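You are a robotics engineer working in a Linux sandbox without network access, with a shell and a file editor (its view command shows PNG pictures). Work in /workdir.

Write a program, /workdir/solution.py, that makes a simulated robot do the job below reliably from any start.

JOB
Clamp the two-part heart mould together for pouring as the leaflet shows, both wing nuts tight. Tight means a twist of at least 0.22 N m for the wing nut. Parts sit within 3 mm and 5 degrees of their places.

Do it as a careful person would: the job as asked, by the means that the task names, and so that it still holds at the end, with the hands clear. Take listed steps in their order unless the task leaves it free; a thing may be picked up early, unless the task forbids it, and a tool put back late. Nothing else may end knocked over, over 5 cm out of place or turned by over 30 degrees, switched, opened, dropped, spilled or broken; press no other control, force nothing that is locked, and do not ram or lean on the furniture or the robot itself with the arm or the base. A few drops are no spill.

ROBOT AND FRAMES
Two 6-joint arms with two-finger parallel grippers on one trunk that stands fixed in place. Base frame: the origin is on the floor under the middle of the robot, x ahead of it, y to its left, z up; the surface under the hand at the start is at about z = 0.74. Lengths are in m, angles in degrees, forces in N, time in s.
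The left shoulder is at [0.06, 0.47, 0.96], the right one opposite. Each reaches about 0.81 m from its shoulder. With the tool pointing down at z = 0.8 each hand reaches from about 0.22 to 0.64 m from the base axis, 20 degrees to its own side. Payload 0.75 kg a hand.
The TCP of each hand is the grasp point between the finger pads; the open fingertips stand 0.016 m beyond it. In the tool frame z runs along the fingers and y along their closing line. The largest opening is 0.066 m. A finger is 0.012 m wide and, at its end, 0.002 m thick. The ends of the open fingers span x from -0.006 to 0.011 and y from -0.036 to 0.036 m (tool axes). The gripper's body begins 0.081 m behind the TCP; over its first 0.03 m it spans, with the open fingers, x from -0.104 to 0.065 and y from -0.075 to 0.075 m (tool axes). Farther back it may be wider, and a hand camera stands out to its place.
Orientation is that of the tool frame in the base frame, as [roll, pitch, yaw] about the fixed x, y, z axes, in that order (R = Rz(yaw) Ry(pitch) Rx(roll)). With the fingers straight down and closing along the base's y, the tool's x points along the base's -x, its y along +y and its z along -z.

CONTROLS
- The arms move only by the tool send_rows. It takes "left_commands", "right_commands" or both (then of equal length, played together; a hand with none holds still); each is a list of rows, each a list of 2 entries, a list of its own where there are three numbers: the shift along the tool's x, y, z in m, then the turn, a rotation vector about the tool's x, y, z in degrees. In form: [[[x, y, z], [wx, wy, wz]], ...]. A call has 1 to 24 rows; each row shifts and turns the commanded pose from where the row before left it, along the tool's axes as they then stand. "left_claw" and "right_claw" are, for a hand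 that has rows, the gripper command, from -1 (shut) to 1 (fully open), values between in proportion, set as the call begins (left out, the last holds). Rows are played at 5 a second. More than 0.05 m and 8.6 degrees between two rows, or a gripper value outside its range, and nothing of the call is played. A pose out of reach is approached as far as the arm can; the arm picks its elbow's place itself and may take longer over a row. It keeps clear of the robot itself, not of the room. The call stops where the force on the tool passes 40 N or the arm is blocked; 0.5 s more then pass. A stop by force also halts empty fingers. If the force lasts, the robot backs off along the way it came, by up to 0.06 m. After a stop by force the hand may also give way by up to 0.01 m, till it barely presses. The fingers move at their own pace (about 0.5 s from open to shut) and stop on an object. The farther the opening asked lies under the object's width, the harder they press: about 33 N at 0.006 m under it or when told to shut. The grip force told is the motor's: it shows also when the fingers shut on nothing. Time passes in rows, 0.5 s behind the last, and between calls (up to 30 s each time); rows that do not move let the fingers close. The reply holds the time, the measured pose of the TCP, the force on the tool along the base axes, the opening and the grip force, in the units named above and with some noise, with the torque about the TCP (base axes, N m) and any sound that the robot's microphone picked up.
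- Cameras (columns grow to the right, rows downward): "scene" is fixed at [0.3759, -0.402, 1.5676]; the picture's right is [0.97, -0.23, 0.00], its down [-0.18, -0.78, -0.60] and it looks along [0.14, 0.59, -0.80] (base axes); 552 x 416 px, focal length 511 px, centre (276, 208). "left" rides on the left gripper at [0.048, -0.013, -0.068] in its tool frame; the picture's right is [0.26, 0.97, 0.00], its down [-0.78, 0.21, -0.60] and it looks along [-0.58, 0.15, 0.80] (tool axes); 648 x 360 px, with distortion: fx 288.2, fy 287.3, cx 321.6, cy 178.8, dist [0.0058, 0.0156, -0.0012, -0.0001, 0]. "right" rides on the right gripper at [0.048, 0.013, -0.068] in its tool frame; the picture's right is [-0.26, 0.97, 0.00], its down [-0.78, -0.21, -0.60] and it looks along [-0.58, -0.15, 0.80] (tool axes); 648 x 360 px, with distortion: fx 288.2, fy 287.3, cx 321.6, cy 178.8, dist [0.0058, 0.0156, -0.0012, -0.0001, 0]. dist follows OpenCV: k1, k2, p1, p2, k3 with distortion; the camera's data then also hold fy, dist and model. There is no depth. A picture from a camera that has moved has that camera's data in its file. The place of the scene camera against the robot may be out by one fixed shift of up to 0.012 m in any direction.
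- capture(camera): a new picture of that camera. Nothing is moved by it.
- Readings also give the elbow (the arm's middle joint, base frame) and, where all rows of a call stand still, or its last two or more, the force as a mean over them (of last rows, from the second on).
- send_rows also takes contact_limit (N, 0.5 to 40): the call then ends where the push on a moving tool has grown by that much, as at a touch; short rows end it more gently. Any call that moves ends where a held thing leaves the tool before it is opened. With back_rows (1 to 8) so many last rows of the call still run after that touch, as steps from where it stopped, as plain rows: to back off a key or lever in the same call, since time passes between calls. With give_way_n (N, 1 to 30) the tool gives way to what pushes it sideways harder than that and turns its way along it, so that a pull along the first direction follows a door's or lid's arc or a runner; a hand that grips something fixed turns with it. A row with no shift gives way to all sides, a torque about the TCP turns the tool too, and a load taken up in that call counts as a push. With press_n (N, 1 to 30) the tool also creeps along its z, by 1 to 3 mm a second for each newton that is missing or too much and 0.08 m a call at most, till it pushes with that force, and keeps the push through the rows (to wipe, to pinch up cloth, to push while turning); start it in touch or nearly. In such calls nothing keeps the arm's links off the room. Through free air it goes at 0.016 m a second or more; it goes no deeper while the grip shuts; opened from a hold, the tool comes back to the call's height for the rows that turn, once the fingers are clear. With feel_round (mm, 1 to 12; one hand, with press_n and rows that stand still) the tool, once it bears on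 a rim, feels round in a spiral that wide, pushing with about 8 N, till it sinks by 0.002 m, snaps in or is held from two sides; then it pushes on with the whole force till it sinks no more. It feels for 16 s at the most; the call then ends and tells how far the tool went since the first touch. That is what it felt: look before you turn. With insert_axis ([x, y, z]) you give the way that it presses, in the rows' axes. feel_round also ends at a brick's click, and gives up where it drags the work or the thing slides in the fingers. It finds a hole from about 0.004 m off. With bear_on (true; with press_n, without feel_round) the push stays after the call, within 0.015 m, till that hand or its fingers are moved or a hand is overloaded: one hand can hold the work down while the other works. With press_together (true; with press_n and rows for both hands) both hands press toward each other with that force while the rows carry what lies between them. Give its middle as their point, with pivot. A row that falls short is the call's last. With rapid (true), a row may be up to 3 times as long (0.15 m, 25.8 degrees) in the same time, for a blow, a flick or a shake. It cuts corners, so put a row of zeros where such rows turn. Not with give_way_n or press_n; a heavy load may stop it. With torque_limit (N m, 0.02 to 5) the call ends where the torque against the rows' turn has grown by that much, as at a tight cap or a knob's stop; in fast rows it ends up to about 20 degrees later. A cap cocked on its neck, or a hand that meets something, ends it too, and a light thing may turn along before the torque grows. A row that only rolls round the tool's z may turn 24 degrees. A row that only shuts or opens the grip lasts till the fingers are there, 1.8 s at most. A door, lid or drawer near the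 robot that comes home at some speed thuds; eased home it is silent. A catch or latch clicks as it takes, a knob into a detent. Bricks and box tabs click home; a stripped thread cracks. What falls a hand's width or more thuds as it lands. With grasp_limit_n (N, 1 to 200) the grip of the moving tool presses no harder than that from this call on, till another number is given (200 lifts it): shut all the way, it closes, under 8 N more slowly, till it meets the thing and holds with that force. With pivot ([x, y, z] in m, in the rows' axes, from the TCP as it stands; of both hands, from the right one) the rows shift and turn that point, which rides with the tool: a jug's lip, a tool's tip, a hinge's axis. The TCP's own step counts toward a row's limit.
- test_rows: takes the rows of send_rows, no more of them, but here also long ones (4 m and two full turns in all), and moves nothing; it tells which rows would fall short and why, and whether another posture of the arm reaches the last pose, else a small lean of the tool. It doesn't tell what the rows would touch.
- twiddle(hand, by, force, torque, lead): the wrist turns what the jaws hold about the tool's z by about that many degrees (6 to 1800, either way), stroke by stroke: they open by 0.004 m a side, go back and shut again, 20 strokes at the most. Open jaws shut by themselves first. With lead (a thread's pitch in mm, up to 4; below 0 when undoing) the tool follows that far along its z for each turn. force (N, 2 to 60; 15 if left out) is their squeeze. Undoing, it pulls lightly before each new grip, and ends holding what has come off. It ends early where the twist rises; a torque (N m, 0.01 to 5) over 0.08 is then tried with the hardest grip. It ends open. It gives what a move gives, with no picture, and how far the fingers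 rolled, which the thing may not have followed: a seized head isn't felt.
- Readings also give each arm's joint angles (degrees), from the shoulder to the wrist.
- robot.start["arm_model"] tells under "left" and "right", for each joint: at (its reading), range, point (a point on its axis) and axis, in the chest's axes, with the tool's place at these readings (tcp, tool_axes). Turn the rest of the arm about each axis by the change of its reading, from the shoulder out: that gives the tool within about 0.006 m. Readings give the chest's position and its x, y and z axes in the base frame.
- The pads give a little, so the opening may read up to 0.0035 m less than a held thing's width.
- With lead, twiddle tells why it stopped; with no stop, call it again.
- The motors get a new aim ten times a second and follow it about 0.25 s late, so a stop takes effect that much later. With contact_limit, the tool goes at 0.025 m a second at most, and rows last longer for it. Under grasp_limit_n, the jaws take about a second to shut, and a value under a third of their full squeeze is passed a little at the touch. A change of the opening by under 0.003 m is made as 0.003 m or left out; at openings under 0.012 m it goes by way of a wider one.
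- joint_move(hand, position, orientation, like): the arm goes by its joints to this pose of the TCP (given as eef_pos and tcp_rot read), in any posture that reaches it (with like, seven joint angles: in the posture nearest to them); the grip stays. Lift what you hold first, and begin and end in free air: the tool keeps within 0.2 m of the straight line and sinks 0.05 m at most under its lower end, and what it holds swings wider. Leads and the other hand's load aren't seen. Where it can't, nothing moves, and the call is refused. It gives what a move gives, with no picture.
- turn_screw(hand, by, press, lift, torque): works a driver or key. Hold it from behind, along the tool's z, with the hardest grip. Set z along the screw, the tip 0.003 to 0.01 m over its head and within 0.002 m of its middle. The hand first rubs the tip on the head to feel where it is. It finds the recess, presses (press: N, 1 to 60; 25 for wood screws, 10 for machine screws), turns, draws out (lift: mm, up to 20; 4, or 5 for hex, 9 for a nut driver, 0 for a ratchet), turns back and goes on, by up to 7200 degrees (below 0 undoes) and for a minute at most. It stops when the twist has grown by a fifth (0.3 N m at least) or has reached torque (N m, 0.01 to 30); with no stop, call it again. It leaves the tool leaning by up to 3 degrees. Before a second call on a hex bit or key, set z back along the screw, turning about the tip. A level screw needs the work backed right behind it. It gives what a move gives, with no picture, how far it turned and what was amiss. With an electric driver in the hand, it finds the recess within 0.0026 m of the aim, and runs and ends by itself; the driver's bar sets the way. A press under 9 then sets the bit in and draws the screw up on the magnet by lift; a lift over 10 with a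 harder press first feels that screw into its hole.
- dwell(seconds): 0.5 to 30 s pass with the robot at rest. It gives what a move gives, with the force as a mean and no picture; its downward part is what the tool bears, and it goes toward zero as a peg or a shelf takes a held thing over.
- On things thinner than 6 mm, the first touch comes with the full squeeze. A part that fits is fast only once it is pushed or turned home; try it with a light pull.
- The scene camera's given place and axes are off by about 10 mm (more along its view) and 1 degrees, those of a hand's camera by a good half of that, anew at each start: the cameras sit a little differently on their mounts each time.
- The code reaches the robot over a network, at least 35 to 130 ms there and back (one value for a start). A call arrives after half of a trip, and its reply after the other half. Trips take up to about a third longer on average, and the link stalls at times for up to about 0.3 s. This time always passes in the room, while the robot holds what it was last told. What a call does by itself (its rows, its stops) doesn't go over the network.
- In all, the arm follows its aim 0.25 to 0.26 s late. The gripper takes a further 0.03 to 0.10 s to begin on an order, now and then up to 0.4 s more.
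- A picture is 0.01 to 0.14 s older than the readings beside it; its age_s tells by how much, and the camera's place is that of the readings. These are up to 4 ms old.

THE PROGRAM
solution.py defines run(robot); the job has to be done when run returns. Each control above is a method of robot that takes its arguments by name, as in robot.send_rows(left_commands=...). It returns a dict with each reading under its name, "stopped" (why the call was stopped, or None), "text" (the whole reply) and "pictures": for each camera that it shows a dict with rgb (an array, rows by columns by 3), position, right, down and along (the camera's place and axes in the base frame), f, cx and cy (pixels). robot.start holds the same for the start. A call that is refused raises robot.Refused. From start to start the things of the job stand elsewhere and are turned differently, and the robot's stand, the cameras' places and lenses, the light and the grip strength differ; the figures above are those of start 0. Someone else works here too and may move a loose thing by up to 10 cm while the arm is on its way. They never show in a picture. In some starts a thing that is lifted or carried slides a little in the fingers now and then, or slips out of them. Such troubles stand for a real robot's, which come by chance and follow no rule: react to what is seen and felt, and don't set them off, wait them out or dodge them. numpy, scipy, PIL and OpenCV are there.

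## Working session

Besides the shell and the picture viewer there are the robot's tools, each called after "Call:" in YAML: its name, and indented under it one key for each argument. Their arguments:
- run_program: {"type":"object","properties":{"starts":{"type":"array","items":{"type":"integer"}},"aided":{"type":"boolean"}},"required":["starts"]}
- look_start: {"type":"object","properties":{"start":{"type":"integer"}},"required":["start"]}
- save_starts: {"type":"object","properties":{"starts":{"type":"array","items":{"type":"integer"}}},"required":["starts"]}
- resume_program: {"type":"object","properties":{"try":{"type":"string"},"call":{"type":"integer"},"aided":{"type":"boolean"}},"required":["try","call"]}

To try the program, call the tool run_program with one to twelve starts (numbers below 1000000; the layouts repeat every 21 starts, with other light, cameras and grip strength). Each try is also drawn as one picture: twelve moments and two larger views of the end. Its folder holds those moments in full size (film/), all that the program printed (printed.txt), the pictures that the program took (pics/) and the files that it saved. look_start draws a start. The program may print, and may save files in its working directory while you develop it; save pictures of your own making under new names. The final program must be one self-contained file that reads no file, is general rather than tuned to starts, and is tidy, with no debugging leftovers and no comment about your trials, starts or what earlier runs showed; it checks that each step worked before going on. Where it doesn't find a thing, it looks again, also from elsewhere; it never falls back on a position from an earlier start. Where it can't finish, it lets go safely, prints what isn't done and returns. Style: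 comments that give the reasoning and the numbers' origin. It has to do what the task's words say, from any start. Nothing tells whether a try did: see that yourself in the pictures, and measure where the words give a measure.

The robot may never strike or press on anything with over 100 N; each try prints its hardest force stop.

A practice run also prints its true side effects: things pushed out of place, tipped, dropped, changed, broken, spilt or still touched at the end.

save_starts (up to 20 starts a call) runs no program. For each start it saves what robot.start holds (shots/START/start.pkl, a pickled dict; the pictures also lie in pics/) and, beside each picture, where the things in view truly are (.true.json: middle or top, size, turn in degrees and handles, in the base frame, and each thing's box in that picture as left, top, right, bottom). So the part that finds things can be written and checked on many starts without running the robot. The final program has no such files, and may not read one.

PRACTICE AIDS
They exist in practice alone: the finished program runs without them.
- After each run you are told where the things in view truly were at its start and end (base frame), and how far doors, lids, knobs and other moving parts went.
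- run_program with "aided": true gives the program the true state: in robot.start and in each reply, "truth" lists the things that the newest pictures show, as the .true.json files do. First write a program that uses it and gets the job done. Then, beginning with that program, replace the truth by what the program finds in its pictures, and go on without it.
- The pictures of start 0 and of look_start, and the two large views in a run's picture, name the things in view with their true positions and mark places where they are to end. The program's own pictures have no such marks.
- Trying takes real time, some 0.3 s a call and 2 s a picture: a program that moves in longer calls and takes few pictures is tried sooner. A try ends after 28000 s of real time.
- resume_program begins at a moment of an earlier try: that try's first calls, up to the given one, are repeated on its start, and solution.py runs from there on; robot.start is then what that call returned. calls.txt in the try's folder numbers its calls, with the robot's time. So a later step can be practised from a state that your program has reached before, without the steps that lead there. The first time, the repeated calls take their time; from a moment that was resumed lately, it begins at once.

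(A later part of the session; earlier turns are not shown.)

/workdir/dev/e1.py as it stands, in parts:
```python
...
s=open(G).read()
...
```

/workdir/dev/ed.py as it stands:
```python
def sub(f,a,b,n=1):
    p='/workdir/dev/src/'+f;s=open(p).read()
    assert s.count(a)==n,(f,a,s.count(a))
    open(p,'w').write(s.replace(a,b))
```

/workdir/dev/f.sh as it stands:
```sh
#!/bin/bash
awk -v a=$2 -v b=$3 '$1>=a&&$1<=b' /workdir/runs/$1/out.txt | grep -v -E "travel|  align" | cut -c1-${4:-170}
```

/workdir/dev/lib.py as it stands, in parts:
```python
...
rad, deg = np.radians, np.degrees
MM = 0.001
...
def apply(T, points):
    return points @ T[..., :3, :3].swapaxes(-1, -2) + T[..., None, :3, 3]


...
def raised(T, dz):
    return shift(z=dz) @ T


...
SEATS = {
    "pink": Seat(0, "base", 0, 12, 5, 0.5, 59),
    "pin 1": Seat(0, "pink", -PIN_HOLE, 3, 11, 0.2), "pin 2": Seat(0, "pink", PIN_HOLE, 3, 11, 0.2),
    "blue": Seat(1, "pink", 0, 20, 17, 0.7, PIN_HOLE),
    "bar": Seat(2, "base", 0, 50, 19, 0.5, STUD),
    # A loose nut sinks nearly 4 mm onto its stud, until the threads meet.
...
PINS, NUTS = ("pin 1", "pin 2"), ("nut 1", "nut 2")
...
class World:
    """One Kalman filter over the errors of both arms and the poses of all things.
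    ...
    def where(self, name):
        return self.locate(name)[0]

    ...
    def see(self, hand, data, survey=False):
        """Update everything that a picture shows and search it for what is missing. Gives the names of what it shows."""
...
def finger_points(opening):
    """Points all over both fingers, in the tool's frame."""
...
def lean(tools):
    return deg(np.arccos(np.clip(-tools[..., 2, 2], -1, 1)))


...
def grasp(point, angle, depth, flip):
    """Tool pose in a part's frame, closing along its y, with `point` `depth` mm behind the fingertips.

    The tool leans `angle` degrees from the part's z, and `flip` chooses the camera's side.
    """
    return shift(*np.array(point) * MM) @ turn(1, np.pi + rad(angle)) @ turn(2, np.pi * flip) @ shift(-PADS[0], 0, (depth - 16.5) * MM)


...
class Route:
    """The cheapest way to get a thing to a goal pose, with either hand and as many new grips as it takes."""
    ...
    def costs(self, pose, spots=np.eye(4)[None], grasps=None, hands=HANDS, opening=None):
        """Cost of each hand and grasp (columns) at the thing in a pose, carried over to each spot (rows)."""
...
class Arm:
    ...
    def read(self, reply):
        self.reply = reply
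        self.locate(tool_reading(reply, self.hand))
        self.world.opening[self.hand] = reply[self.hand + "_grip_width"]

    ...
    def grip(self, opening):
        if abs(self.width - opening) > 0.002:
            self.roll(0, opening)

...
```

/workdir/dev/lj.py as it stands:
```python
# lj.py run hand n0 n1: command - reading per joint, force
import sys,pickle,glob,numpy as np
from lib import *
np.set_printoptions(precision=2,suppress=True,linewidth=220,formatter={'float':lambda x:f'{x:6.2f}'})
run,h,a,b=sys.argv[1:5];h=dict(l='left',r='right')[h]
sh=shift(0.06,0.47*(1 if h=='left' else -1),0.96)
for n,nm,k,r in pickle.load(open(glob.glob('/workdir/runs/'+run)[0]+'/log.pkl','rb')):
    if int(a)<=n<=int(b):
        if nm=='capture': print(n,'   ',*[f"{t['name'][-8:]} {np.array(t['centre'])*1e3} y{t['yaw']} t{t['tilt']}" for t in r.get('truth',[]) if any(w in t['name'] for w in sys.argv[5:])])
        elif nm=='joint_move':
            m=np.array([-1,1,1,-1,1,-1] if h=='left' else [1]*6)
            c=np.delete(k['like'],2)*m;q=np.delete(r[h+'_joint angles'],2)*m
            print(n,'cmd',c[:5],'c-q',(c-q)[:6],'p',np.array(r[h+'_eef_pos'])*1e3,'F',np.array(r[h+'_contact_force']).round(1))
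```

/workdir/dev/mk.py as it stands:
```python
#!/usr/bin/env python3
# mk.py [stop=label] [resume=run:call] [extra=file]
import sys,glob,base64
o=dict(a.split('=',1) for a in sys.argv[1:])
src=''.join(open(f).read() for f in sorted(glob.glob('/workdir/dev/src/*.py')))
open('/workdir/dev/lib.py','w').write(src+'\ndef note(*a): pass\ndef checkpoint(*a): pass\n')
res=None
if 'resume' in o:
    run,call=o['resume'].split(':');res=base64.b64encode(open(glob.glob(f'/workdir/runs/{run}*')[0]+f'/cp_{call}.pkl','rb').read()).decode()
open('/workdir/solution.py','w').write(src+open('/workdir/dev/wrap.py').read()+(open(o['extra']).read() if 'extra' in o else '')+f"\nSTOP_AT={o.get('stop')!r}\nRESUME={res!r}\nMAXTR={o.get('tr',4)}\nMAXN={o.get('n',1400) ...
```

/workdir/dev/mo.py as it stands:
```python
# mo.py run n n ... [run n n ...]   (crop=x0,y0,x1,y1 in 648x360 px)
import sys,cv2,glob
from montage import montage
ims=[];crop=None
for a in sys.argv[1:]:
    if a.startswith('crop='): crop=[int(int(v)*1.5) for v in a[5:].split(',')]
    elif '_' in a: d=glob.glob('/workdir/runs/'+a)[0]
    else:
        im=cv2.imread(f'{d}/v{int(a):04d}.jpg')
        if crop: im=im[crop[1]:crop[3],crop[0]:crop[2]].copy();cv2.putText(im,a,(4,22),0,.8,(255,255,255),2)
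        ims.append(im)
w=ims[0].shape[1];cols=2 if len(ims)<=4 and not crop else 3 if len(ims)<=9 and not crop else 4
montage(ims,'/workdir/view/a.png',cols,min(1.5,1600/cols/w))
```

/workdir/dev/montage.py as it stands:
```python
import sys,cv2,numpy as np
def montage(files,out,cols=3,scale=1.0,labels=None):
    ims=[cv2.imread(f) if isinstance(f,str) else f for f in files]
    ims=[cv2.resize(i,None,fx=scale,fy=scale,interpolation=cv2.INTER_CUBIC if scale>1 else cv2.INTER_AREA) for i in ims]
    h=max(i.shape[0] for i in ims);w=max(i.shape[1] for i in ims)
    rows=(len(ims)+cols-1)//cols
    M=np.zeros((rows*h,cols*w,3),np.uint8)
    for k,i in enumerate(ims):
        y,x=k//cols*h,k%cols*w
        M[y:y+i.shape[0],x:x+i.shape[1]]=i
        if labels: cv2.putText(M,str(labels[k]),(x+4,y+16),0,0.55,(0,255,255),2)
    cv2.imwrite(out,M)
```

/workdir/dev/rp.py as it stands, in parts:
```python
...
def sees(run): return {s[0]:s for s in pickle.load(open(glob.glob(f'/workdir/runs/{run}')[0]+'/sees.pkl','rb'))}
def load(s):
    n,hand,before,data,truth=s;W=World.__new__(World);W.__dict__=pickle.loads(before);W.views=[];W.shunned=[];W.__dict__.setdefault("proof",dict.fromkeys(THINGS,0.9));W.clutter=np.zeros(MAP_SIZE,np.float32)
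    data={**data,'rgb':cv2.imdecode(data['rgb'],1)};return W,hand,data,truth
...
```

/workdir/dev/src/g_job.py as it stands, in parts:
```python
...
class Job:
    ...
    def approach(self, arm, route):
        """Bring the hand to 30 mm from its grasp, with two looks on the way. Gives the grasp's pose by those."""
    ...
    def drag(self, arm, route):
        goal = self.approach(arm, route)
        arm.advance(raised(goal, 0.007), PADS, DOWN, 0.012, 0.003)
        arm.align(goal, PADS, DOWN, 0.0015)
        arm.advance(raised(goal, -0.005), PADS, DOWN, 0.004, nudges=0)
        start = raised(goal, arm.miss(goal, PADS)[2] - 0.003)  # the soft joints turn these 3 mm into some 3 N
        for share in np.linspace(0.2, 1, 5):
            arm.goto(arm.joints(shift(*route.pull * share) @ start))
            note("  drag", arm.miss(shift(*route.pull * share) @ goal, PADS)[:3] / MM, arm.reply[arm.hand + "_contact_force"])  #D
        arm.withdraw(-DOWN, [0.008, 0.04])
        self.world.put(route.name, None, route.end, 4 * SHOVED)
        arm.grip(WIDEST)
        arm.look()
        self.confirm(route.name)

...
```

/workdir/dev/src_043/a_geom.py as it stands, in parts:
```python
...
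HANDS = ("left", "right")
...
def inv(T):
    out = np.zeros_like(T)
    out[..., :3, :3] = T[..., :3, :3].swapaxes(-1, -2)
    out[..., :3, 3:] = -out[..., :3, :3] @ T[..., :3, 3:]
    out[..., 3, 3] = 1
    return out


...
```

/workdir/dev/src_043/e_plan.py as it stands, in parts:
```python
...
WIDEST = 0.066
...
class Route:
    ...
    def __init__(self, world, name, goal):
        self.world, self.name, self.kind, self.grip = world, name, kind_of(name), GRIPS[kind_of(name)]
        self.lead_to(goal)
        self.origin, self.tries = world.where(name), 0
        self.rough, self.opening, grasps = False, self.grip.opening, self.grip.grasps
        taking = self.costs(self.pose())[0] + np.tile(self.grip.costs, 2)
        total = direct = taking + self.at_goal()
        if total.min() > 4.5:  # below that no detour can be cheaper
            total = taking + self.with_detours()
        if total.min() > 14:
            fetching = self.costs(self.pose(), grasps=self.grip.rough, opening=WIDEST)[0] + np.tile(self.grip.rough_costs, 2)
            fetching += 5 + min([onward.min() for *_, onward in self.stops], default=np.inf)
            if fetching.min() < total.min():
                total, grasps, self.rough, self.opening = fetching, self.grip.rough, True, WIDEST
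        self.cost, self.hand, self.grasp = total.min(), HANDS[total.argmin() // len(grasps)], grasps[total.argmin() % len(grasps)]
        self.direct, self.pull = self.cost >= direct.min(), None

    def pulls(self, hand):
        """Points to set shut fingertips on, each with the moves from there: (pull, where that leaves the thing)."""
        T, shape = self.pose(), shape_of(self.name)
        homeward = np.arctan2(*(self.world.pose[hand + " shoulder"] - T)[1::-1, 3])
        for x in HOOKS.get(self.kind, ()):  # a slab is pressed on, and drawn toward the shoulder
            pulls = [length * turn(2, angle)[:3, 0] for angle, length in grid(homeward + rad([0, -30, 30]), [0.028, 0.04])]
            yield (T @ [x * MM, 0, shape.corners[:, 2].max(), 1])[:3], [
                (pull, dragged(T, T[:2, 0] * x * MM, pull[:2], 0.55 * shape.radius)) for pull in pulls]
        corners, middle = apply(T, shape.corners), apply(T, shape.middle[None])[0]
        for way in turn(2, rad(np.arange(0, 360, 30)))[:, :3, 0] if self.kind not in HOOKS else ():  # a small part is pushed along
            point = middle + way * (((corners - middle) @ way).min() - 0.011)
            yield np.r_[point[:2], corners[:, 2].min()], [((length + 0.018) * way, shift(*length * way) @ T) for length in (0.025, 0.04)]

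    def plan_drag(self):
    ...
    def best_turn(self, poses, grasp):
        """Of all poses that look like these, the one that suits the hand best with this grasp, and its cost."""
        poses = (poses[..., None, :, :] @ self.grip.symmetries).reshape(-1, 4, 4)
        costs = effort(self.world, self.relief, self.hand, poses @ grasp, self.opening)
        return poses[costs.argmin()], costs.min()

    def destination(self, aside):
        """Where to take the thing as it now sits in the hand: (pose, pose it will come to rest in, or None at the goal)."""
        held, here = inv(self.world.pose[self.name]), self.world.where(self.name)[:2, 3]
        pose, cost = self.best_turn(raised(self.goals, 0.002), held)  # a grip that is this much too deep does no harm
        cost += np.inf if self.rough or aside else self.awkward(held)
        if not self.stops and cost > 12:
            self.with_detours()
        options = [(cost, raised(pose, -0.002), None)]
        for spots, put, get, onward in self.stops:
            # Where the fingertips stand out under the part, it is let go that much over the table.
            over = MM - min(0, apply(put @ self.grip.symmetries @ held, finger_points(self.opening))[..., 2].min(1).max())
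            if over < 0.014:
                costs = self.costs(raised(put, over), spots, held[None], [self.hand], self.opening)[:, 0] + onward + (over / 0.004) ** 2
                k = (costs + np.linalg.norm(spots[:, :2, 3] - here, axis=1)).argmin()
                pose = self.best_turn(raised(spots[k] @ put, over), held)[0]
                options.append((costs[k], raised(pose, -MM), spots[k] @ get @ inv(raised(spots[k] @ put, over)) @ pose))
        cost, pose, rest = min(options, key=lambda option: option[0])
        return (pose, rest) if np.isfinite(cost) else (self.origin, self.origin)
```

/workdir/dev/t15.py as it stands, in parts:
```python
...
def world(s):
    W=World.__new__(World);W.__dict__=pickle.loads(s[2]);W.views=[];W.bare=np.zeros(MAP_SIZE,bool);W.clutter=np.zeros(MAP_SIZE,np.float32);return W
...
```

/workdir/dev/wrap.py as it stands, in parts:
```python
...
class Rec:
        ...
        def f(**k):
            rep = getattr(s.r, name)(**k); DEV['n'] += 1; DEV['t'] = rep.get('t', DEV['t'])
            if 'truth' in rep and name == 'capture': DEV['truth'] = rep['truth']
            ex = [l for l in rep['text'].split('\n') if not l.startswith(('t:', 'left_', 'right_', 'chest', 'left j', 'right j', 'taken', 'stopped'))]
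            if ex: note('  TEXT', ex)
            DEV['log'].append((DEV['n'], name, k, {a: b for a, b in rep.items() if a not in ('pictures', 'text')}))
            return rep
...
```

```bash
cd /workdir/dev; grep -n "route\|destination\|TROUBLE\|width\|found" /workdir/runs/044_start89/out.txt | tail -50 | cut -c1-170; ls /workdir/runs/044_start89/; cat wrap.py | head -120
```

```text
258: 406 width 0.0
259: 410 TROUBLE missed nut 1
263: 421   found nut 1 0.62 [ 0.46 -0.21  0.75]
268: 425 route nut 1 right 12.9 False [ 0. 10.  7.] 115.0
278: 439 width 0.0374
280: 443 destination [ 0.41 -0.17  0.75] False
286: 456 route nut 1 right 6.8 False [ 0. 11. 17.] 65.0
295: 467 width 0.0
296: 471 TROUBLE missed nut 1
300: 478 REFUSED it found no way there; nothing moved [17.71 49.24 72.75 49.27 91.04 32.87] {'hand': 'right', 'position': [0.3898287628130582, -0.17922297709054996, 0.876
303: 487   found nut 1 0.81 [ 0.42 -0.18  0.76]
308: 491 route nut 1 right 9.1 True [ 0.  6. -0.] 170.0
318: 504 width 0.0374
320: 508 destination [ 0.42 -0.18  0.76] False
326: 521 route nut 1 right 9.1 True [ 0.  6. -0.] 170.0
335: 533 width 0.0374
337: 537 destination [ 0.42 -0.18  0.76] False
343: 551 route nut 1 right 9.1 True [ 0.  6. -0.] 170.0
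352: 562 width 0.0374
354: 566 destination [ 0.42 -0.18  0.76] False
360: 579 route nut 1 right 9.1 True [ 0.  6. -0.] 170.0
369: 590 width 0.0374
371: 594 destination [ 0.42 -0.18  0.76] False
377: 607 route nut 1 right 9.1 True [ 0.  6. -0.] 170.0
386: 618 width 0.0374
388: 622 destination [ 0.42 -0.18  0.76] False
394: 636 route nut 1 right 9.1 True [ 0.  6. -0.] 170.0
403: 647 width 0.0374
405: 651 destination [ 0.42 -0.18  0.76] False
411: 664 route nut 1 right 9.1 True [ 0.  6. -0.] 170.0
420: 679 width 0.0374
422: 683 destination [ 0.43 -0.18  0.76] False
428: 696 route nut 1 right 9.1 True [ 0.  6. -0.] 170.0
437: 708 width 0.0374
439: 712 destination [ 0.43 -0.18  0.76] False
445: 726 route nut 1 right 9.1 True [ 0.  6. -0.] 170.0
454: 737 width 0.0374
456: 741 destination [ 0.43 -0.18  0.76] False
462: 754 route nut 1 right 9.1 True [ 0.  6. -0.] 170.0
471: 765 width 0.0374
473: 769 destination [ 0.43 -0.18  0.76] False
479: 782 route nut 1 right 9.1 True [ 0.  6. -0.] 170.0
488: 795 width 0.0374
490: 799 destination [ 0.43 -0.18  0.76] False
496: 812 route nut 1 right 9.1 True [ 0.  6. -0.] 170.0
505: 823 width 0.0374
507: 827 destination [ 0.43 -0.18  0.76] False
513: 840 route nut 1 right 9.1 True [ 0.  6. -0.] 170.0
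522: 851 width 0.0374
524: 855 destination [ 0.43 -0.18  0.76] False
calls.txt
cp_0.pkl
cp_120.pkl
cp_163.pkl
cp_244.pkl
cp_328.pkl
cp_65.pkl
film
film.png
log.pkl
out.txt
pics
printed.txt
sees.pkl
solution.py
v0004.jpg
v0007.jpg
v0010.jpg
v0014.jpg
v0017.jpg
v0020.jpg
v0023.jpg
v0026.jpg
v0029.jpg
v0038.jpg
v0041.jpg
v0047.jpg
v0059.jpg
v0065.jpg
v0070.jpg
v0073.jpg
v0089.jpg
v0092.jpg
v0095.jpg
v0110.jpg
v0116.jpg
v0120.jpg
v0124.jpg
v0127.jpg
v0137.jpg
v0140.jpg
v0143.jpg
v0153.jpg
v0159.jpg
v0163.jpg
v0166.jpg
v0169.jpg
v0178.jpg
v0181.jpg
v0191.jpg
v0195.jpg
v0199.jpg
v0202.jpg
v0211.jpg
v0215.jpg
v0219.jpg
v0235.jpg
v0238.jpg
v0244.jpg
v0248.jpg
v0251.jpg
v0260.jpg
v0265.jpg
v0277.jpg
v0281.jpg
v0285.jpg
v0288.jpg
v0297.jpg
v0301.jpg
v0304.jpg
v0322.jpg
v0328.jpg
v0332.jpg
v0335.jpg
v0344.jpg
v0350.jpg
v0361.jpg
v0364.jpg
v0368.jpg
v0371.jpg
v0382.jpg
v0385.jpg
v0395.jpg
v0398.jpg
v0401.jpg
v0417.jpg
v0421.jpg
v0425.jpg
v0430.jpg
v0433.jpg
v0443.jpg
v0446.jpg
v0456.jpg
v0459.jpg
v0462.jpg
v0478.jpg
v0483.jpg
v0487.jpg
v0491.jpg
v0495.jpg
v0498.jpg
v0508.jpg
v0511.jpg
v0521.jpg
v0524.jpg
v0527.jpg
v0537.jpg
v0540.jpg
v0551.jpg
v0554.jpg
v0557.jpg
v0566.jpg
v0569.jpg
v0579.jpg
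v0582.jpg
v0585.jpg
v0594.jpg
v0597.jpg
v0607.jpg
v0610.jpg
v0613.jpg
v0622.jpg
v0625.jpg
v0636.jpg
v0639.jpg
v0642.jpg
v0651.jpg
v0654.jpg
v0664.jpg
v0667.jpg
v0670.jpg
v0683.jpg
v0686.jpg
v0696.jpg
v0699.jpg
v0702.jpg
v0712.jpg
v0715.jpg
v0726.jpg
v0729.jpg
v0732.jpg
v0741.jpg
v0744.jpg
v0754.jpg
v0757.jpg
v0760.jpg
v0769.jpg
v0772.jpg
v0782.jpg
v0785.jpg
v0788.jpg
v0799.jpg
v0802.jpg
v0812.jpg
v0815.jpg
v0818.jpg
v0827.jpg
v0830.jpg
v0840.jpg
v0843.jpg
v0846.jpg
v0855.jpg
v0858.jpg
v0868.jpg


# ---- development wrapper
import pickle, time, traceback, base64, copy, zlib
np.set_printoptions(precision=2, suppress=True, linewidth=200)
OUT = open('out.txt', 'w'); DEV = dict(n=0, t=0, truth={}, log=[], sees=[], t0=time.time())
NAME = {'clamp base': 'base', 'pink mould half': 'pink', 'blue mould half': 'blue', 'clamp bar': 'bar', 'parts block': 'block', 'pouring funnel': 'funnel', 'wing nut': 'nut', 'core pin': 'pin'}
CEN = dict(base=34.5, pink=10, blue=9, bar=4, block=10, funnel=25, nut=10.5, pin=17)
def note(*a):
    _note(*a)
    if a and a[0]=='TROUBLE':
        DEV['tr']=DEV.get('tr',0)+1
        if DEV['tr']>MAXTR: raise KeyboardInterrupt
    if DEV['n']>MAXN and a[0]!='END': raise KeyboardInterrupt
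def _note(*a): print(f"{DEV['n']:4d}", *[[round(float(x), 2) for x in v] if isinstance(v, list) and v and isinstance(v[0], float) else v for v in a], file=OUT, flush=True)
def state(job):
    views, job.world.views = job.world.views, []; pic = job.world.__dict__.pop('picture', None)
    s = dict(job={k: (None if k == 'route' else v) for k, v in job.__dict__.items() if k not in ('arms', 'world')}, world=job.world.__dict__, n=DEV['n'],
             arms={h: {k: ({a: b for a, b in v.items() if a not in ('pictures', 'truth', 'arm_model')} if k == 'reply' else v) for k, v in a.__dict__.items() if k not in ('robot', 'world')} for h, a in job.arms.items()})
    s = pickle.dumps(s); job.world.views = views; return zlib.compress(s)
def checkpoint(job, label):
    note('=====', label, f"t={DEV['t']} real={time.time() - DEV['t0']:.0f}"); open(f"cp_{DEV['n']}.pkl", 'wb').write(state(job))
    if label == STOP_AT: raise KeyboardInterrupt
class Rec:
    def __init__(s, robot): s.r = robot; s.start = robot.start; s.Refused = robot.Refused
    def __getattr__(s, name):
        def f(**k):
            rep = getattr(s.r, name)(**k); DEV['n'] += 1; DEV['t'] = rep.get('t', DEV['t'])
            if 'truth' in rep and name == 'capture': DEV['truth'] = rep['truth']
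            ex = [l for l in rep['text'].split('\n') if not l.startswith(('t:', 'left_', 'right_', 'chest', 'left j', 'right j', 'taken', 'stopped'))]
            if ex: note('  TEXT', ex)
            DEV['log'].append((DEV['n'], name, k, {a: b for a, b in rep.items() if a not in ('pictures', 'text')}))
            return rep
        return f
def errors(W, names):
    out = {}
    for n in names:
        k = kind_of(n); C = [t for t in DEV['truth'] if NAME.get(t['name']) == k]
        if not C or not W.knows(n): continue
        T = W.where(n); c = apply(T, np.array([[0, 0, CEN[k] * MM]]))[0]; t = min(C, key=lambda t: np.linalg.norm(c - t['centre']))
        out[n] = np.r_[(c - t['centre']) * 1e3, 0 if k in ROUND else (deg(np.arctan2(T[1, 0], T[0, 0])) - t['yaw'] + 90) % 180 - 90, deg(np.arccos(min(T[2, 2], 1))) - t['tilt']]
    return out
_see = World.see
def see(W, hand, data, survey=False):
    before = pickle.dumps({k: v for k, v in W.__dict__.items() if k not in ('views', 'bare', 'clutter', 'picture')})
    shown = _see(W, hand, data, survey); pic = W.picture; n = DEV['n']
    DEV['sees'].append((n, hand, before, {**data, 'rgb': cv2.imencode('.png', data['rgb'])[1]}, DEV['truth']))
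    sc = 1.5; im = cv2.resize(np.clip(pic.rgb[..., ::-1] * (.6 + .4 * pic.clear[..., None]), 0, 255).astype(np.uint8), None, fx=sc, fy=sc, interpolation=cv2.INTER_CUBIC)
    for m, s in pic.sightings.items():
        if s.count:
            for u, w in zip(*s.marks): cv2.circle(im, tuple(np.round(((u + .5) * sc - .5) * 8).astype(int)), 7, (0, 255, 0) if w > .5 else (0, 0, 255), -1, cv2.LINE_AA, 3)
            u = s.marks[0].mean(0) * sc; cv2.putText(im, f'{m} {s.support:.2f}', (int(u[0]) - 20, int(u[1]) - 15), 0, .6, (0, 255, 255) if s.trusted() else (0, 0, 255), 2)
    cv2.putText(im, f'{n} {hand}', (4, 22), 0, .8, (255, 255, 255), 2); cv2.imwrite(f'v{n:04d}.jpg', im, [cv2.IMWRITE_JPEG_QUALITY, 88])
    E = errors(W, shown); F = (W.watched, SEATS[W.watched].host) if W.watched else ()
    note('  see', hand[0], ' '.join(f"{m}{'' if s.trusted() else '!'}{'^' if W.parent.get(m) in HANDS else ''}:{s.support:.2f}/{s.count}" + (str(E[m].round(1)) if m in E and (m in F or np.abs(E[m][:3]).max() > 12) else '') for m, s in pic.sightings.items() if s.count and (m in F or survey or not s.trusted() and s.count > 30)))
    return shown
World.see = see
def run(robot):
    r = Rec(robot)
    try:
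        if RESUME is None: job = Job(r)
        else:
            s = pickle.loads(zlib.decompress(base64.b64decode(RESUME))); job = Job.__new__(Job); job.__dict__ = s['job']; job.world = World.__new__(World); job.world.__dict__ = s['world']; job.arms = {}; DEV['n'] = s['n']
            for h in HANDS: a = job.arms[h] = Arm.__new__(Arm); a.__dict__ = s['arms'][h]; a.robot, a.world = r, job.world
        MAIN(job)
    except KeyboardInterrupt: pass
    except Exception: note(traceback.format_exc()); print(traceback.format_exc()[-300:])
    finally:
        note('END', f"t={DEV['t']} real={time.time() - DEV['t0']:.0f}"); pickle.dump(DEV['log'], open('log.pkl', 'wb')); pickle.dump(DEV['sees'], open('sees.pkl', 'wb'))
def MAIN(job):
    try: job.assemble()
    except Unfinished as e: note('UNFINISHED', e); print('UNFINISHED', e)
    job.leave()
```

```bash
cd /workdir/dev; cat > t19.py <<'EOF'
# world state of an upside-down nut: what does the planner do
import pickle,zlib,numpy as np,sys,time
from lib import *
np.set_printoptions(precision=2,suppress=True,linewidth=200)
def world_at(run,n):
    d=f'/workdir/runs/{run}';SS=pickle.load(open(d+'/sees.pkl','rb'));s=[s for s in SS if s[0]<=n][-1]
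    import glob
    cp=max([int(f.split('_')[-1][:-4]) for f in glob.glob(d+'/cp_*.pkl') if int(f.split('_')[-1][:-4])<=n])
    C=pickle.loads(zlib.decompress(open(f'{d}/cp_{cp}.pkl','rb').read()))['world']
    W=World.__new__(World);W.__dict__=pickle.loads(s[2]);W.views=[];W.bare=C['bare'];W.clutter=C['clutter']
    W.see(s[1],{**s[3],'rgb':cv2.imdecode(s[3]['rgb'],1)});return W
if __name__=='__main__':
    W=world_at('044_start89',491);pickle.dump({k:v for k,v in W.__dict__.items() if k!='picture'},open('/tmp/w89.pkl','wb'))
    print(W.where('nut 1'))
    t=time.time();R=Route(W,'nut 1',W.where('base')@SEATS['nut 1'].pose);print(R.cost,R.rough,R.hand,time.time()-t)
    for spots,put,get,onward in R.stops:
        over = MM - min(0, apply(put @ R.grip.symmetries @ R.grasp, finger_points(R.opening))[..., 2].min(1).max())
        c=R.costs(raised(put,over),spots,R.grasp[None],[R.hand],R.opening)[:,0]
        print(deg(np.arccos(put[2,2])).round(),over,c.min(),onward.min(),(c+onward).min(), lean(put@R.grip.symmetries@R.grasp))
EOF
OMP_NUM_THREADS=1 python t19.py; python mo.py 044_start89 462 478 487 498 508 521
```

```text
[[-0.87  0.49 -0.    0.42]
 [ 0.49  0.87  0.   -0.18]
 [ 0.    0.   -1.    0.76]
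 [ 0.    0.    0.    1.  ]]
9.130442975225307 True right 7.805956840515137
0.0 0.06906439822810273 inf 3.0019135489550615 inf [170. 170.]
18.0 0.06463496040476104 inf 3.3019135489550613 inf [152. 172.]
33.0 0.056148167199230464 inf 4.501913548955061 inf [137. 157.]
90.0 0.001 inf 10.710353381586701 inf [ 80. 100.]
117.0 0.001260281919132084 inf 18.89963103691882 inf [53. 73.]
```

```bash
cd /workdir/dev; cp -r src src_044; cat > /tmp/e1.py <<'EOF'
from ed import sub
sub('e_plan.py','''        self.rough, self.opening, grasps = False, self.grip.opening, self.grip.grasps
        taking''','''        self.rough, self.opening, self.pull, grasps = False, self.grip.opening, None, self.grip.grasps
        taking''')
sub('e_plan.py','''        if total.min() > 14:
            fetching = self.costs(self.pose(), grasps=self.grip.rough, opening=WIDEST)[0] + np.tile(self.grip.rough_costs, 2)
            fetching += 5 + min([onward.min() for *_, onward in self.stops], default=np.inf)
            if fetching.min() < total.min():
                total, grasps, self.rough, self.opening = fetching, self.grip.rough, True, WIDEST
        self.cost, self.hand, self.grasp = total.min(), HANDS[total.argmin() // len(grasps)], grasps[total.argmin() % len(grasps)]
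        self.direct, self.pull = self.cost >= direct.min(), None
''','''        self.cost, self.hand, self.grasp = total.min(), HANDS[total.argmin() // len(grasps)], grasps[total.argmin() % len(grasps)]
        if self.cost > 14:
            self.plan_rough()
        self.direct = self.cost >= direct.min()

    def plan_rough(self):
        """Fetch the thing by a rough grasp, if that is cheaper and lets it be set down somewhere better."""
        grasps, least = self.grip.rough, 5 + min([onward.min() for *_, onward in self.stops], default=np.inf)
        fetching = self.costs(self.pose(), grasps=grasps, opening=WIDEST)[0] + np.tile(self.grip.rough_costs, 2)
        for k in np.argsort(fetching)[:8]:
            hand, held = HANDS[k // len(grasps)], grasps[k % len(grasps)]
            if fetching[k] + least < self.cost:
                cost = fetching[k] + max(least, min([costs.min() for costs, *_ in self.set_downs(hand, held, WIDEST)], default=np.inf))
                if cost < self.cost:
                    self.cost, self.hand, self.grasp, self.rough, self.opening = cost, hand, held, True, WIDEST
''')
sub('e_plan.py','''    def destination(self, aside):''','''    def set_downs(self, hand, held, opening):
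        """Each way to set the thing down from a grasp. For all spots: the cost, its pose when let go, and its pose at rest."""
        for spots, put, get, onward in self.stops:
            # Where the fingertips stand out under the part, it is let go that much over the table.
            over = MM - min(0, apply(put @ self.grip.symmetries @ held, finger_points(opening))[..., 2].min(1).max())
            if over < 0.014:
                costs = self.costs(raised(put, over), spots, held[None], [hand], opening)[:, 0] + onward + (over / 0.004) ** 2
                yield costs, spots @ raised(put, over), spots @ get

    def destination(self, aside):''')
sub('e_plan.py','''        for spots, put, get, onward in self.stops:
            # Where the fingertips stand out under the part, it is let go that much over the table.
            over = MM - min(0, apply(put @ self.grip.symmetries @ held, finger_points(self.opening))[..., 2].min(1).max())
            if over < 0.014:
                costs = self.costs(raised(put, over), spots, held[None], [self.hand], self.opening)[:, 0] + onward + (over / 0.004) ** 2
                k = (costs + np.linalg.norm(spots[:, :2, 3] - here, axis=1)).argmin()
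                pose = self.best_turn(raised(spots[k] @ put, over), held)[0]
                options.append((costs[k], raised(pose, -MM), spots[k] @ get @ inv(raised(spots[k] @ put, over)) @ pose))
''','''        for costs, puts, rests in self.set_downs(self.hand, held, self.opening):
            k = (costs + np.linalg.norm(puts[:, :2, 3] - here, axis=1)).argmin()
            pose = self.best_turn(puts[k], held)[0]
            options.append((costs[k], raised(pose, -MM), rests[k] @ inv(puts[k]) @ pose))
''')
sub('g_job.py','''        goal = self.approach(arm, route)
        way, small = goal[:3, 2], route.kind in ("pin", "nut", "funnel")
''','''        goal = self.approach(arm, route)
        if name in NUTS:  # a wing that has rolled down onto the table is only caught by fingertips that touch the table too
            goal = raised(goal, -0.005 * abs(world.where(name)[2, 0]))
        way, small = goal[:3, 2], route.kind in ("pin", "nut", "funnel")
''')
EOF
python /tmp/e1.py; ./mk.py tr=10 n=1400; grep -n "def raised" -A4 src/a_geom.py; OMP_NUM_THREADS=1 python t19.py; for r in /workdir/runs/044_start*; do echo $r; grep -n "centre\|placed? blue" $r/out.txt | cut -c1-120; done
```

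```text
66:def raised(T, dz):
67-    return shift(z=dz) @ T
68-
69-
70-def on_table(x, y, yaw):
[[-0.87  0.49 -0.    0.42]
 [ 0.49  0.87  0.   -0.18]
 [ 0.    0.   -1.    0.76]
 [ 0.    0.    0.    1.  ]]
9.130442975225307 True right 7.830008506774902
0.0 0.06906439822810273 inf 3.0019135489550615 inf [170. 170.]
18.0 0.06463496040476104 inf 3.3019135489550613 inf [152. 172.]
33.0 0.056148167199230464 inf 4.501913548955061 inf [137. 157.]
90.0 0.001 inf 10.710353381586701 inf [ 80. 100.]
117.0 0.001260281919132084 inf 18.89963103691882 inf [53. 73.]
/workdir/runs/044_start101
172: 267   centre [ 1.17  2.28  0.87  0.44  0.14 -0.41]
175: 276   centre [-0.66  0.95  3.62  0.38  0.03  0.09]
178: 283   centre [-0.04 -0.36  2.64 -0.29  0.25 -0.01]
180: 289 placed? blue True [-0.51  0.56  0.1   0.01  0.02  0.06]
/workdir/runs/044_start102
183: 282   centre [ 0.42 -0.7  -0.17 -0.16 -0.1  -0.11]
186: 285   centre [-0.72  0.91  1.23  0.23  0.06 -0.05]
189: 293   centre [-0.18 -0.12  4.16  0.05  0.32 -0.04]
191: 299 placed? blue True [ 0.29 -0.03  0.16  0.13 -0.33 -0.05]
/workdir/runs/044_start104
131: 189   centre [-0.61 -0.33  1.05 -0.09  0.23 -0.15]
133: 195 placed? blue True [-0.38  0.5   0.18  0.09  0.03 -0.06]
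/workdir/runs/044_start181
180: 278   centre [ 2.28  1.23  0.22  0.72 -0.19 -0.18]
183: 283   centre [ 0.34 -0.98  2.08 -0.05  0.06  0.32]
186: 292   centre [-1.31 -2.17  0.87  0.22  1.18  0.22]
189: 297   centre [-0.37 -0.84  1.48  0.01  0.09  0.08]
193: 312 placed? blue True [-0.37 -0.81  0.13 -0.16 -0.08 -0.19]
/workdir/runs/044_start85
133: 194   centre [-0.13 -0.32  0.46 -0.07 -0.01 -0.28]
135: 200 placed? blue True [ 0.08  0.1   0.15 -0.01 -0.02 -0.18]
/workdir/runs/044_start89
152: 235   centre [ 1.24  3.05  0.15  0.25 -0.54  0.13]
155: 238   centre [-0.56  0.08  1.53 -0.46 -0.04  0.14]
157: 244 placed? blue True [-0.45  0.1   0.1  -0.05  0.02  0.18]
/workdir/runs/044_start90
134: 206   centre [ 1.12 -0.61  1.1  -0.54  0.26  0.12]
137: 214   centre [ 1.34  0.27  3.09 -0.1  -0.14  0.13]
140: 223   centre [ 0.87  1.32  1.94  0.53  0.18 -0.23]
143: 226   centre [ 0.5   0.62  1.66 -0.24  0.32 -0.18]
147: 235 placed? blue True [ 1.16 -0.21  0.12 -0.03 -0.06  0.22]
/workdir/runs/044_start93
165: 262   centre [-0.77 -0.56 -0.05 -0.12 -0.06  0.11]
168: 269   centre [-0.52 -0.55  4.24 -0.5   0.09 -0.03]
170: 275 placed? blue True [-0.37 -0.25  0.18 -0.06 -0.03  0.04]
/workdir/runs/044_start94
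131: 191   centre [ 0.84 -2.08  1.22 -0.11 -0.05  0.01]
134: 200   centre [ 2.07 -2.56  3.78 -0.45 -0.5   0.2 ]
137: 205   centre [ 0.97 -1.51  4.72 -0.13 -0.23 -0.14]
140: 208   centre [ 1.17 -1.71  4.95 -0.27 -0.3  -0.14]
144: 223 placed? blue True [-0.59 -0.84  0.15 -0.02 -0.22  0.06]
/workdir/runs/044_start96
203: 299   centre [ 0.99 -0.03  0.24 -0.01 -0.21 -0.31]
206: 304   centre [ 1.08 -1.62  9.25  0.02  0.15 -0.1 ]
209: 309   centre [ 1.7  -1.36  6.03 -0.14 -0.05 -0.13]
212: 314   centre [ 1.25 -1.69  5.06 -0.44  0.01  0.27]
218: 326 placed? blue False [ 1.52 -1.47  0.1  -0.28 -0.1  -0.16]
242: 363   centre [ 1.56 -1.57  0.37  0.23 -0.3  -0.19]
245: 367   centre [ 0.64 -1.39  2.11  0.12 -0.18 -0.21]
248: 376   centre [ 1.25 -1.64  4.4  -0.05 -0.17  0.07]
251: 385   centre [ 1.06 -2.22  5.33 -0.29 -0.25 -0.07]
255: 400 placed? blue True [ 0.9   0.35  0.13 -0.21  0.13  0.11]
/workdir/runs/044_start98
148: 218   centre [ 2.1  -1.83  0.18 -0.53 -0.17  0.13]
151: 223   centre [ 0.28  0.31  1.76 -0.2   0.21  0.25]
153: 229 placed? blue True [-0.11 -0.7   0.13  0.06  0.08  0.09]
/workdir/runs/044_start99
147: 230   centre [-0.74  0.15  0.3   0.16 -0.22 -0.04]
149: 236 placed? blue True [ 0.12  0.29  0.07  0.02 -0.07 -0.07]Traceback (most recent call last):
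  File "/tmp/e1.py", line 1, in <module>
    from ed import sub
ModuleNotFoundError: No module named 'ed'
```

View /workdir/view/a.png

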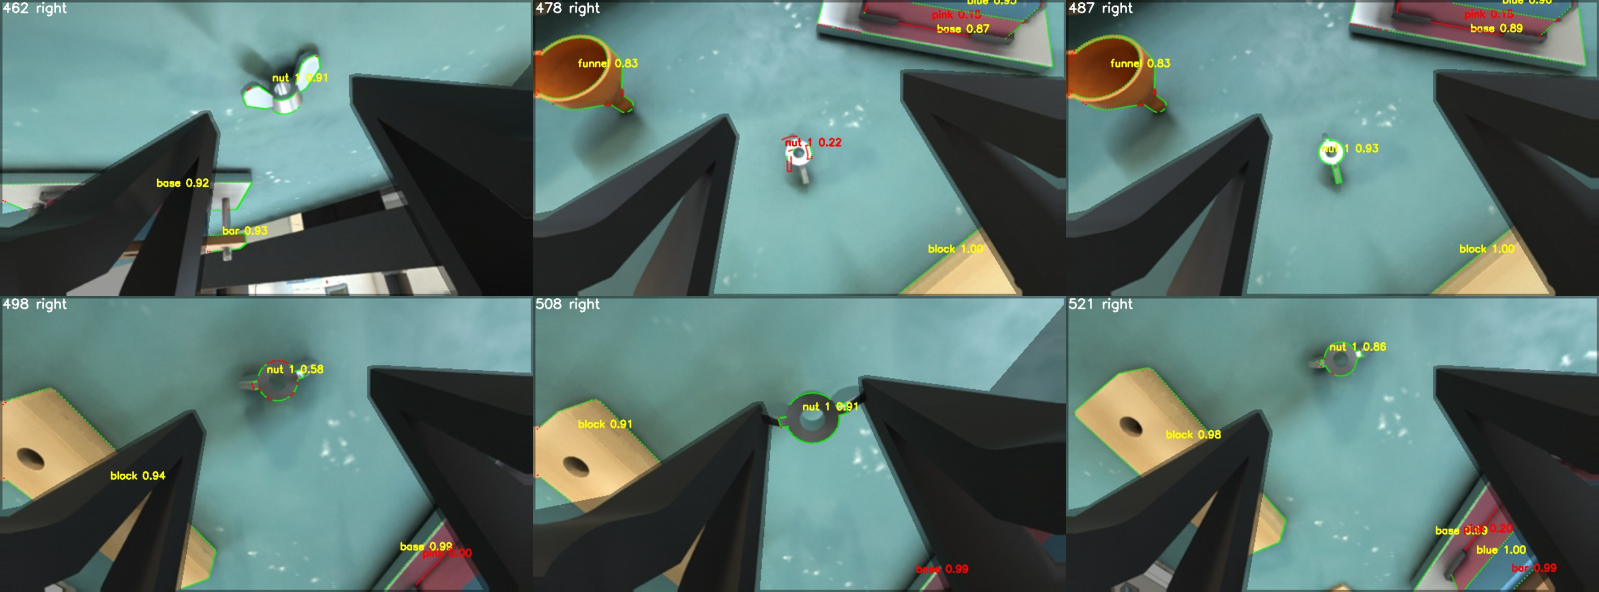

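```bash
cd /workdir/dev; PYTHONPATH=. python /tmp/e1.py; ./mk.py tr=10 n=1400; OMP_NUM_THREADS=1 python t19.py; ./f.sh 044_start96 290 326 200;  ./f.sh 044_start94 185 223 200
```

```text
[[-0.87  0.49 -0.    0.42]
 [ 0.49  0.87  0.   -0.18]
 [ 0.    0.   -1.    0.76]
 [ 0.    0.    0.    1.  ]]
23.446592438099028 True right 8.10860562324524
0.0 0.0675435384966205 inf 3.0019135489550615 inf [155. 155.]
18.0 0.05665454678562053 inf 3.3019135489550613 inf [137. 173.]
33.0 0.043356581684305034 inf 4.501913548955061 inf [122. 172.]
90.0 0.001 inf 10.710353381586701 inf [ 65. 115.]
117.0 0.001 2.134729438304757 18.89963103691882 21.115606451072818 [38. 88.]
 291   advance [(1.2, -0.6, 1.9), (1.4, -0.8, 2.0), (0.1, 0.6, -2.1)]
 297   advance [(1.1, -1.3, 20.3), (0.4, -0.2, 15.6), (-0.5, 0.4, 10.8), (0.4, -0.1, 7.4), (0.5, 0.0, 4.2), (0.8, -0.1, 4.0)]
 299   see l blue^:0.91/152[ 2.6 -0.3  0.4  0.2  0.3]
 299 left 0.5 proud 0.4 0.1
 299   centre [ 0.99 -0.03  0.24 -0.01 -0.21 -0.31]
 304   see l blue^:0.90/152[ 2.7 -1.   0.5 -0.6  0.1]
 304   centre [ 1.08 -1.62  9.25  0.02  0.15 -0.1 ]
 309   see l blue^:0.88/152[ 3.2 -0.7  0.2 -0.6  0.2]
 309   centre [ 1.7  -1.36  6.03 -0.14 -0.05 -0.13]
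 314   see l blue^:0.90/152[ 2.8 -0.9  1.3 -0.2 -0.5]
 314   centre [ 1.25 -1.69  5.06 -0.44  0.01  0.27]
 317   see l blue^:0.92/152[ 2.9 -0.9  0.8 -0.5 -0.6]
 323   see l blue:0.95/160[ 2.8 -1.   0.3 -0.6  0.3]
 326   see l pink:0.79/85[ 2.4 -0.1  0.2 -0.4  0.1] blue:0.92/220[ 2.6 -0.8  0.3 -0.5  0.4]
 326 placed? blue False [ 1.52 -1.47  0.1  -0.28 -0.1  -0.16]
 326 route blue left 2.8 False [ 9.  0. 22.] 20.0
 189   advance [(0.3, -0.5, 19.9), (0.3, -0.8, 16.3), (0.5, -0.8, 13.1), (0.4, -0.8, 9.9), (0.4, -1.1, 6.8), (0.3, -0.5, 4.7), (0.4, -0.4, 4.5)]
 191   see l blue^:0.87/155[-1.4 -1.1  1.6  0.4  0.1]
 191 left 1.0 proud 1.3 1.2
 191   centre [ 0.84 -2.08  1.22 -0.11 -0.05  0.01]
 200   see l blue^:0.91/155[-1.2 -0.5  2.1 -0.4 -0.5]
 200   centre [ 2.07 -2.56  3.78 -0.45 -0.5   0.2 ]
 205   see l blue^:0.91/155[-1.3 -0.5  2.1  0.2  0.1]
 205   centre [ 0.97 -1.51  4.72 -0.13 -0.23 -0.14]
 208   see l blue^:0.91/155[-1.1 -0.7  1.3  0.2  0.2]
 208   centre [ 1.17 -1.71  4.95 -0.27 -0.3  -0.14]
 217   see l blue^:0.88/155[-1.3 -0.8  1.9 -0.5  0.2]
 223   see l blue:0.96/173[-1.3  0.3  0.6 -0.5  0.4]
 223 placed? blue True [-0.59 -0.84  0.15 -0.02 -0.22  0.06]
 223 ===== lay the bar on t=210.5 real=386
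 223 route bar right 5.7 False [50.  0. 18.] 25.0
```

```bash
cd /workdir/dev; sed -n '198,220p' /workdir/runs/044_start96/out.txt | cut -c1-200; python lj.py 044_start96 l 296 316; sed -n '128,145p' /workdir/runs/044_start94/out.txt | cut -c1-200; python lj.py 044_start94 l 188 210; grep -n "def friction_band" -A22 src/a_geom.py
```

```text
 291   advance [(1.2, -0.6, 1.9), (1.4, -0.8, 2.0), (0.1, 0.6, -2.1)]
 291   align [0.6]
 297   advance [(1.1, -1.3, 20.3), (0.4, -0.2, 15.6), (-0.5, 0.4, 10.8), (0.4, -0.1, 7.4), (0.5, 0.0, 4.2), (0.8, -0.1, 4.0)]
 299   see l blue^:0.91/152[ 2.6 -0.3  0.4  0.2  0.3]
 299 left 0.5 proud 0.4 0.1
 299   centre [ 0.99 -0.03  0.24 -0.01 -0.21 -0.31]
 302   align [2.5, 2.3, 0.3]
 304   see l blue^:0.90/152[ 2.7 -1.   0.5 -0.6  0.1]
 304   centre [ 1.08 -1.62  9.25  0.02  0.15 -0.1 ]
 307   align [2.3, 0.6, 0.5]
 309   see l blue^:0.88/152[ 3.2 -0.7  0.2 -0.6  0.2]
 309   centre [ 1.7  -1.36  6.03 -0.14 -0.05 -0.13]
 312   align [0.9, 0.9, 0.3]
 314   see l blue^:0.90/152[ 2.8 -0.9  1.3 -0.2 -0.5]
 314   centre [ 1.25 -1.69  5.06 -0.44  0.01  0.27]
 315   align [0.1]
 317   see l blue^:0.92/152[ 2.9 -0.9  0.8 -0.5 -0.6]
 323   see l blue:0.95/160[ 2.8 -1.   0.3 -0.6  0.3]
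 323 travel 1 0.012
 326   see l pink:0.79/85[ 2.4 -0.1  0.2 -0.4  0.1] blue:0.92/220[ 2.6 -0.8  0.3 -0.5  0.4]
 326 placed? blue False [ 1.52 -1.47  0.1  -0.28 -0.1  -0.16]
 326 route blue left 2.8 False [ 9.  0. 22.] 20.0
 326 travel 1 0.012
296 cmd [-53.20  57.15  46.07   9.19  69.08] c-q [  0.10  -0.75   0.27   0.29  -0.52  -0.38] p [442.60   5.80 801.60] F [  1.80  -2.20   3.50]
297 cmd [-53.20  57.18  46.21   8.84  68.69] c-q [ -0.00  -0.52  -0.19  -0.06  -0.31  -0.25] p [442.80   5.80 801.30] F [  5.10  -8.80   9.40]
299    
300 cmd [-53.20  55.59  43.95   8.83  70.19] c-q [  0.10  -2.11  -0.35  -0.07  -0.41   0.01] p [444.90   2.80 811.30] F [ -5.40   7.90  -4.00]
301 cmd [-53.20  55.59  43.95   8.57  70.76] c-q [  0.10  -2.11  -0.15  -0.13  -0.14  -0.03] p [444.50   2.50 812.00] F [ -0.50   1.90  -3.60]
302 cmd [-53.20  55.59  43.95   8.47  71.33] c-q [  0.10  -2.11  -0.65  -0.13   0.43  -0.02] p [442.90   3.80 809.80] F [ 11.20 -14.30  -3.70]
304    
305 cmd [-53.20  55.45  45.20   9.08  69.47] c-q [  0.10  -2.15   0.40   0.28  -0.73  -0.30] p [444.50   2.90 810.10] F [  6.60  -9.00  -2.80]
306 cmd [-53.20  55.45  45.20   8.82  70.00] c-q [  0.10  -2.15  -0.30   0.02   0.20  -0.20] p [443.20   4.30 806.50] F [  9.70 -13.30  -4.40]
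307 cmd [-53.20  55.45  45.20   8.67  70.03] c-q [  0.10  -2.15  -0.30  -0.03   0.23  -0.27] p [443.10   4.30 806.60] F [  7.10 -10.60  -4.10]
309    
310 cmd [-53.20  55.41  45.30   8.78  69.36] c-q [ -0.00  -2.09  -0.30   0.18  -0.24  -0.27] p [443.20   3.60 807.00] F [  8.30 -12.00  -3.20]
311 cmd [-53.20  55.41  45.30   8.78  69.57] c-q [ -0.00  -2.09  -0.30   0.18  -0.03  -0.34] p [443.20   3.60 807.10] F [  8.70 -11.00  -3.00]
312 cmd [-53.20  55.41  45.30   8.77  69.79] c-q [ -0.00  -2.09  -0.60   0.17   0.39   0.09] p [442.80   4.10 805.80] F [ 11.30 -14.20  -3.70]
314    
315 cmd [-53.20  55.34  45.44   8.80  69.29] c-q [ -0.00  -2.06  -0.46   0.20  -0.11   0.06] p [442.70   4.30 806.10] F [  0.00   1.00  -3.50]
 189   advance [(0.3, -0.5, 19.9), (0.3, -0.8, 16.3), (0.5, -0.8, 13.1), (0.4, -0.8, 9.9), (0.4, -1.1, 6.8), (0.3, -0.5, 4.7), (0.4, -0.4, 4.5)]
 191   see l blue^:0.87/155[-1.4 -1.1  1.6  0.4  0.1]
 191 left 1.0 proud 1.3 1.2
 191   centre [ 0.84 -2.08  1.22 -0.11 -0.05  0.01]
 198   align [0.7, 0.7, 0.9, 0.8, 0.8, 0.7]
 200   see l blue^:0.91/155[-1.2 -0.5  2.1 -0.4 -0.5]
 200   centre [ 2.07 -2.56  3.78 -0.45 -0.5   0.2 ]
 203   align [2.0, 1.8, 0.3]
 205   see l blue^:0.91/155[-1.3 -0.5  2.1  0.2  0.1]
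 205   centre [ 0.97 -1.51  4.72 -0.13 -0.23 -0.14]
 206   align [0.5]
 208   see l blue^:0.91/155[-1.1 -0.7  1.3  0.2  0.2]
 208   centre [ 1.17 -1.71  4.95 -0.27 -0.3  -0.14]
 215   align [1.9, 1.8, 0.6, 0.6, 0.6, 0.6]
 217   see l blue^:0.88/155[-1.3 -0.8  1.9 -0.5  0.2]
 223   see l blue:0.96/173[-1.3  0.3  0.6 -0.5  0.4]
 223 placed? blue True [-0.59 -0.84  0.15 -0.02 -0.22  0.06]
 223 ===== lay the bar on t=210.5 real=386
188 cmd [-57.88  41.98  77.34  -2.80  53.83] c-q [ -0.08  -0.42  -0.06   0.30  -0.27  -0.10] p [334.20  18.60 794.40] F [  0.10   0.10   3.70]
189 cmd [-57.88  42.20  77.35  -3.02  53.58] c-q [ -0.08  -0.20  -0.05  -0.02  -0.42  -0.03] p [334.20  18.60 794.20] F [ -3.90   6.20   8.10]
191    
192 cmd [-57.88  39.91  77.29  -2.86  54.60] c-q [ -0.08  -2.39  -0.11   0.24   0.20  -0.08] p [333.40  18.80 795.40] F [  7.10  -9.80  -6.40]
193 cmd [-57.88  39.91  77.29  -2.66  54.54] c-q [ -0.08  -2.29  -0.11   0.44   0.04  -0.03] p [333.40  19.10 795.80] F [  4.10  -6.70  -5.70]
194 cmd [-57.88  39.91  77.29  -2.52  54.42] c-q [ -0.08  -2.19  -0.41   0.28   0.32  -0.15] p [333.90  19.80 795.20] F [  6.90 -10.60  -5.00]
195 cmd [-57.88  39.91  77.29  -2.64  54.22] c-q [ -0.08  -2.19  -0.41   0.16   0.12  -0.21] p [334.00  19.80 795.30] F [  3.20  -4.60  -5.10]
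196 cmd [-57.88  39.91  77.29  -2.80  54.04] c-q [ -0.08  -2.09  -0.41   0.00  -0.06  -0.24] p [334.00  19.80 795.60] F [  3.10  -3.40  -5.10]
197 cmd [-57.88  39.91  77.29  -2.96  53.86] c-q [ -0.08  -2.09  -0.41  -0.16  -0.34  -0.28] p [334.10  19.60 796.00] F [ -0.30   0.30  -5.50]
198 cmd [-57.88  39.91  77.29  -3.11  53.74] c-q [ -0.08  -2.09  -0.41  -0.31   0.14  -0.02] p [334.90  17.90 796.30] F [  5.60  -9.80  -5.60]
200    
201 cmd [-57.88  39.90  77.32  -3.05  54.58] c-q [ -0.08  -2.00  -0.38   0.05   0.08  -0.26] p [332.50  20.10 796.40] F [  0.10   0.00  -5.10]
202 cmd [-57.88  39.90  77.32  -2.80  54.11] c-q [ -0.08  -2.00  -0.38  -0.00  -0.39   0.17] p [333.50  20.70 796.70] F [  1.70  -0.70  -4.20]
203 cmd [-57.88  39.90  77.32  -2.96  53.66] c-q [ -0.08  -2.00  -0.38  -0.06  -0.54   0.13] p [333.80  19.30 797.00] F [  2.50  -3.50  -4.70]
205    
206 cmd [-57.88  39.91  77.29  -2.97  54.10] c-q [ -0.08  -1.99  -0.31  -0.07  -0.00  -0.34] p [334.40  18.80 797.60] F [  4.10  -5.70  -4.30]
208    
209 cmd [-57.88  41.73  77.28  -2.99  54.61] c-q [ -0.08  -0.47  -0.42  -0.09   0.21  -0.02] p [333.00  20.40 794.40] F [ -1.90   3.10   2.60]
210 cmd [-57.88  41.73  77.28  -2.96  54.13] c-q [ -0.08  -0.57  -0.12  -0.06  -0.57   0.20] p [333.10  20.30 794.60] F [ -6.10   9.00   3.20]
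109:def friction_band(q, payload):
110-    """Middle and half width of the band of (command - reading) in which each joint stands still.
111-
112-    The middle is the sag of the soft joints under the links' weight, the width is their friction,
113-    which grows with that load. Masses and gains are fitted to the joints' readings in free motion.
114-    """
115-    waist = turn(2, q[0])
116-    elbow = (waist @ turn(1, q[1] + KNEE))[:3, 2] * UPPER
117-    fore = waist @ turn(1, q[1] + q[2])
118-    wrist = elbow + fore[:3, 2] * FORE
119-    rolled = fore @ turn(2, q[3])
120-    along = (rolled @ turn(1, q[4]))[:3, 2]
121-    masses = [(0.8, elbow * 0.65), (0.32, elbow + (wrist - elbow) * 0.35),
122-              (0.41, elbow + (wrist - elbow) * 0.8), (0.71, wrist + along * 0.1), (payload, wrist + along * 0.22)]
123-    axes = [(np.zeros(3), waist[:3, 1], 0), (elbow, waist[:3, 1], 1), (wrist, fore[:3, 2], 3), (wrist, rolled[:3, 1], 3)]
124-    load = np.zeros(6)
125-    for j, (point, axis, first) in enumerate(axes, 1):
126-        load[j] = sum(np.cross(c - point, [0, 0, -9.81 * m]) @ axis for m, c in masses[first:])
127-    middle = -load * rad([0, 0.145, 0.17, 1.6, 0.8, 0])
128-    half = rad([0.12, 0.25, 0.2, 0.12, 0.25, 0.12]) + np.abs(load) * rad([0, 0.075, 0.07, 0, 0, 0])
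129-    return middle, half
```

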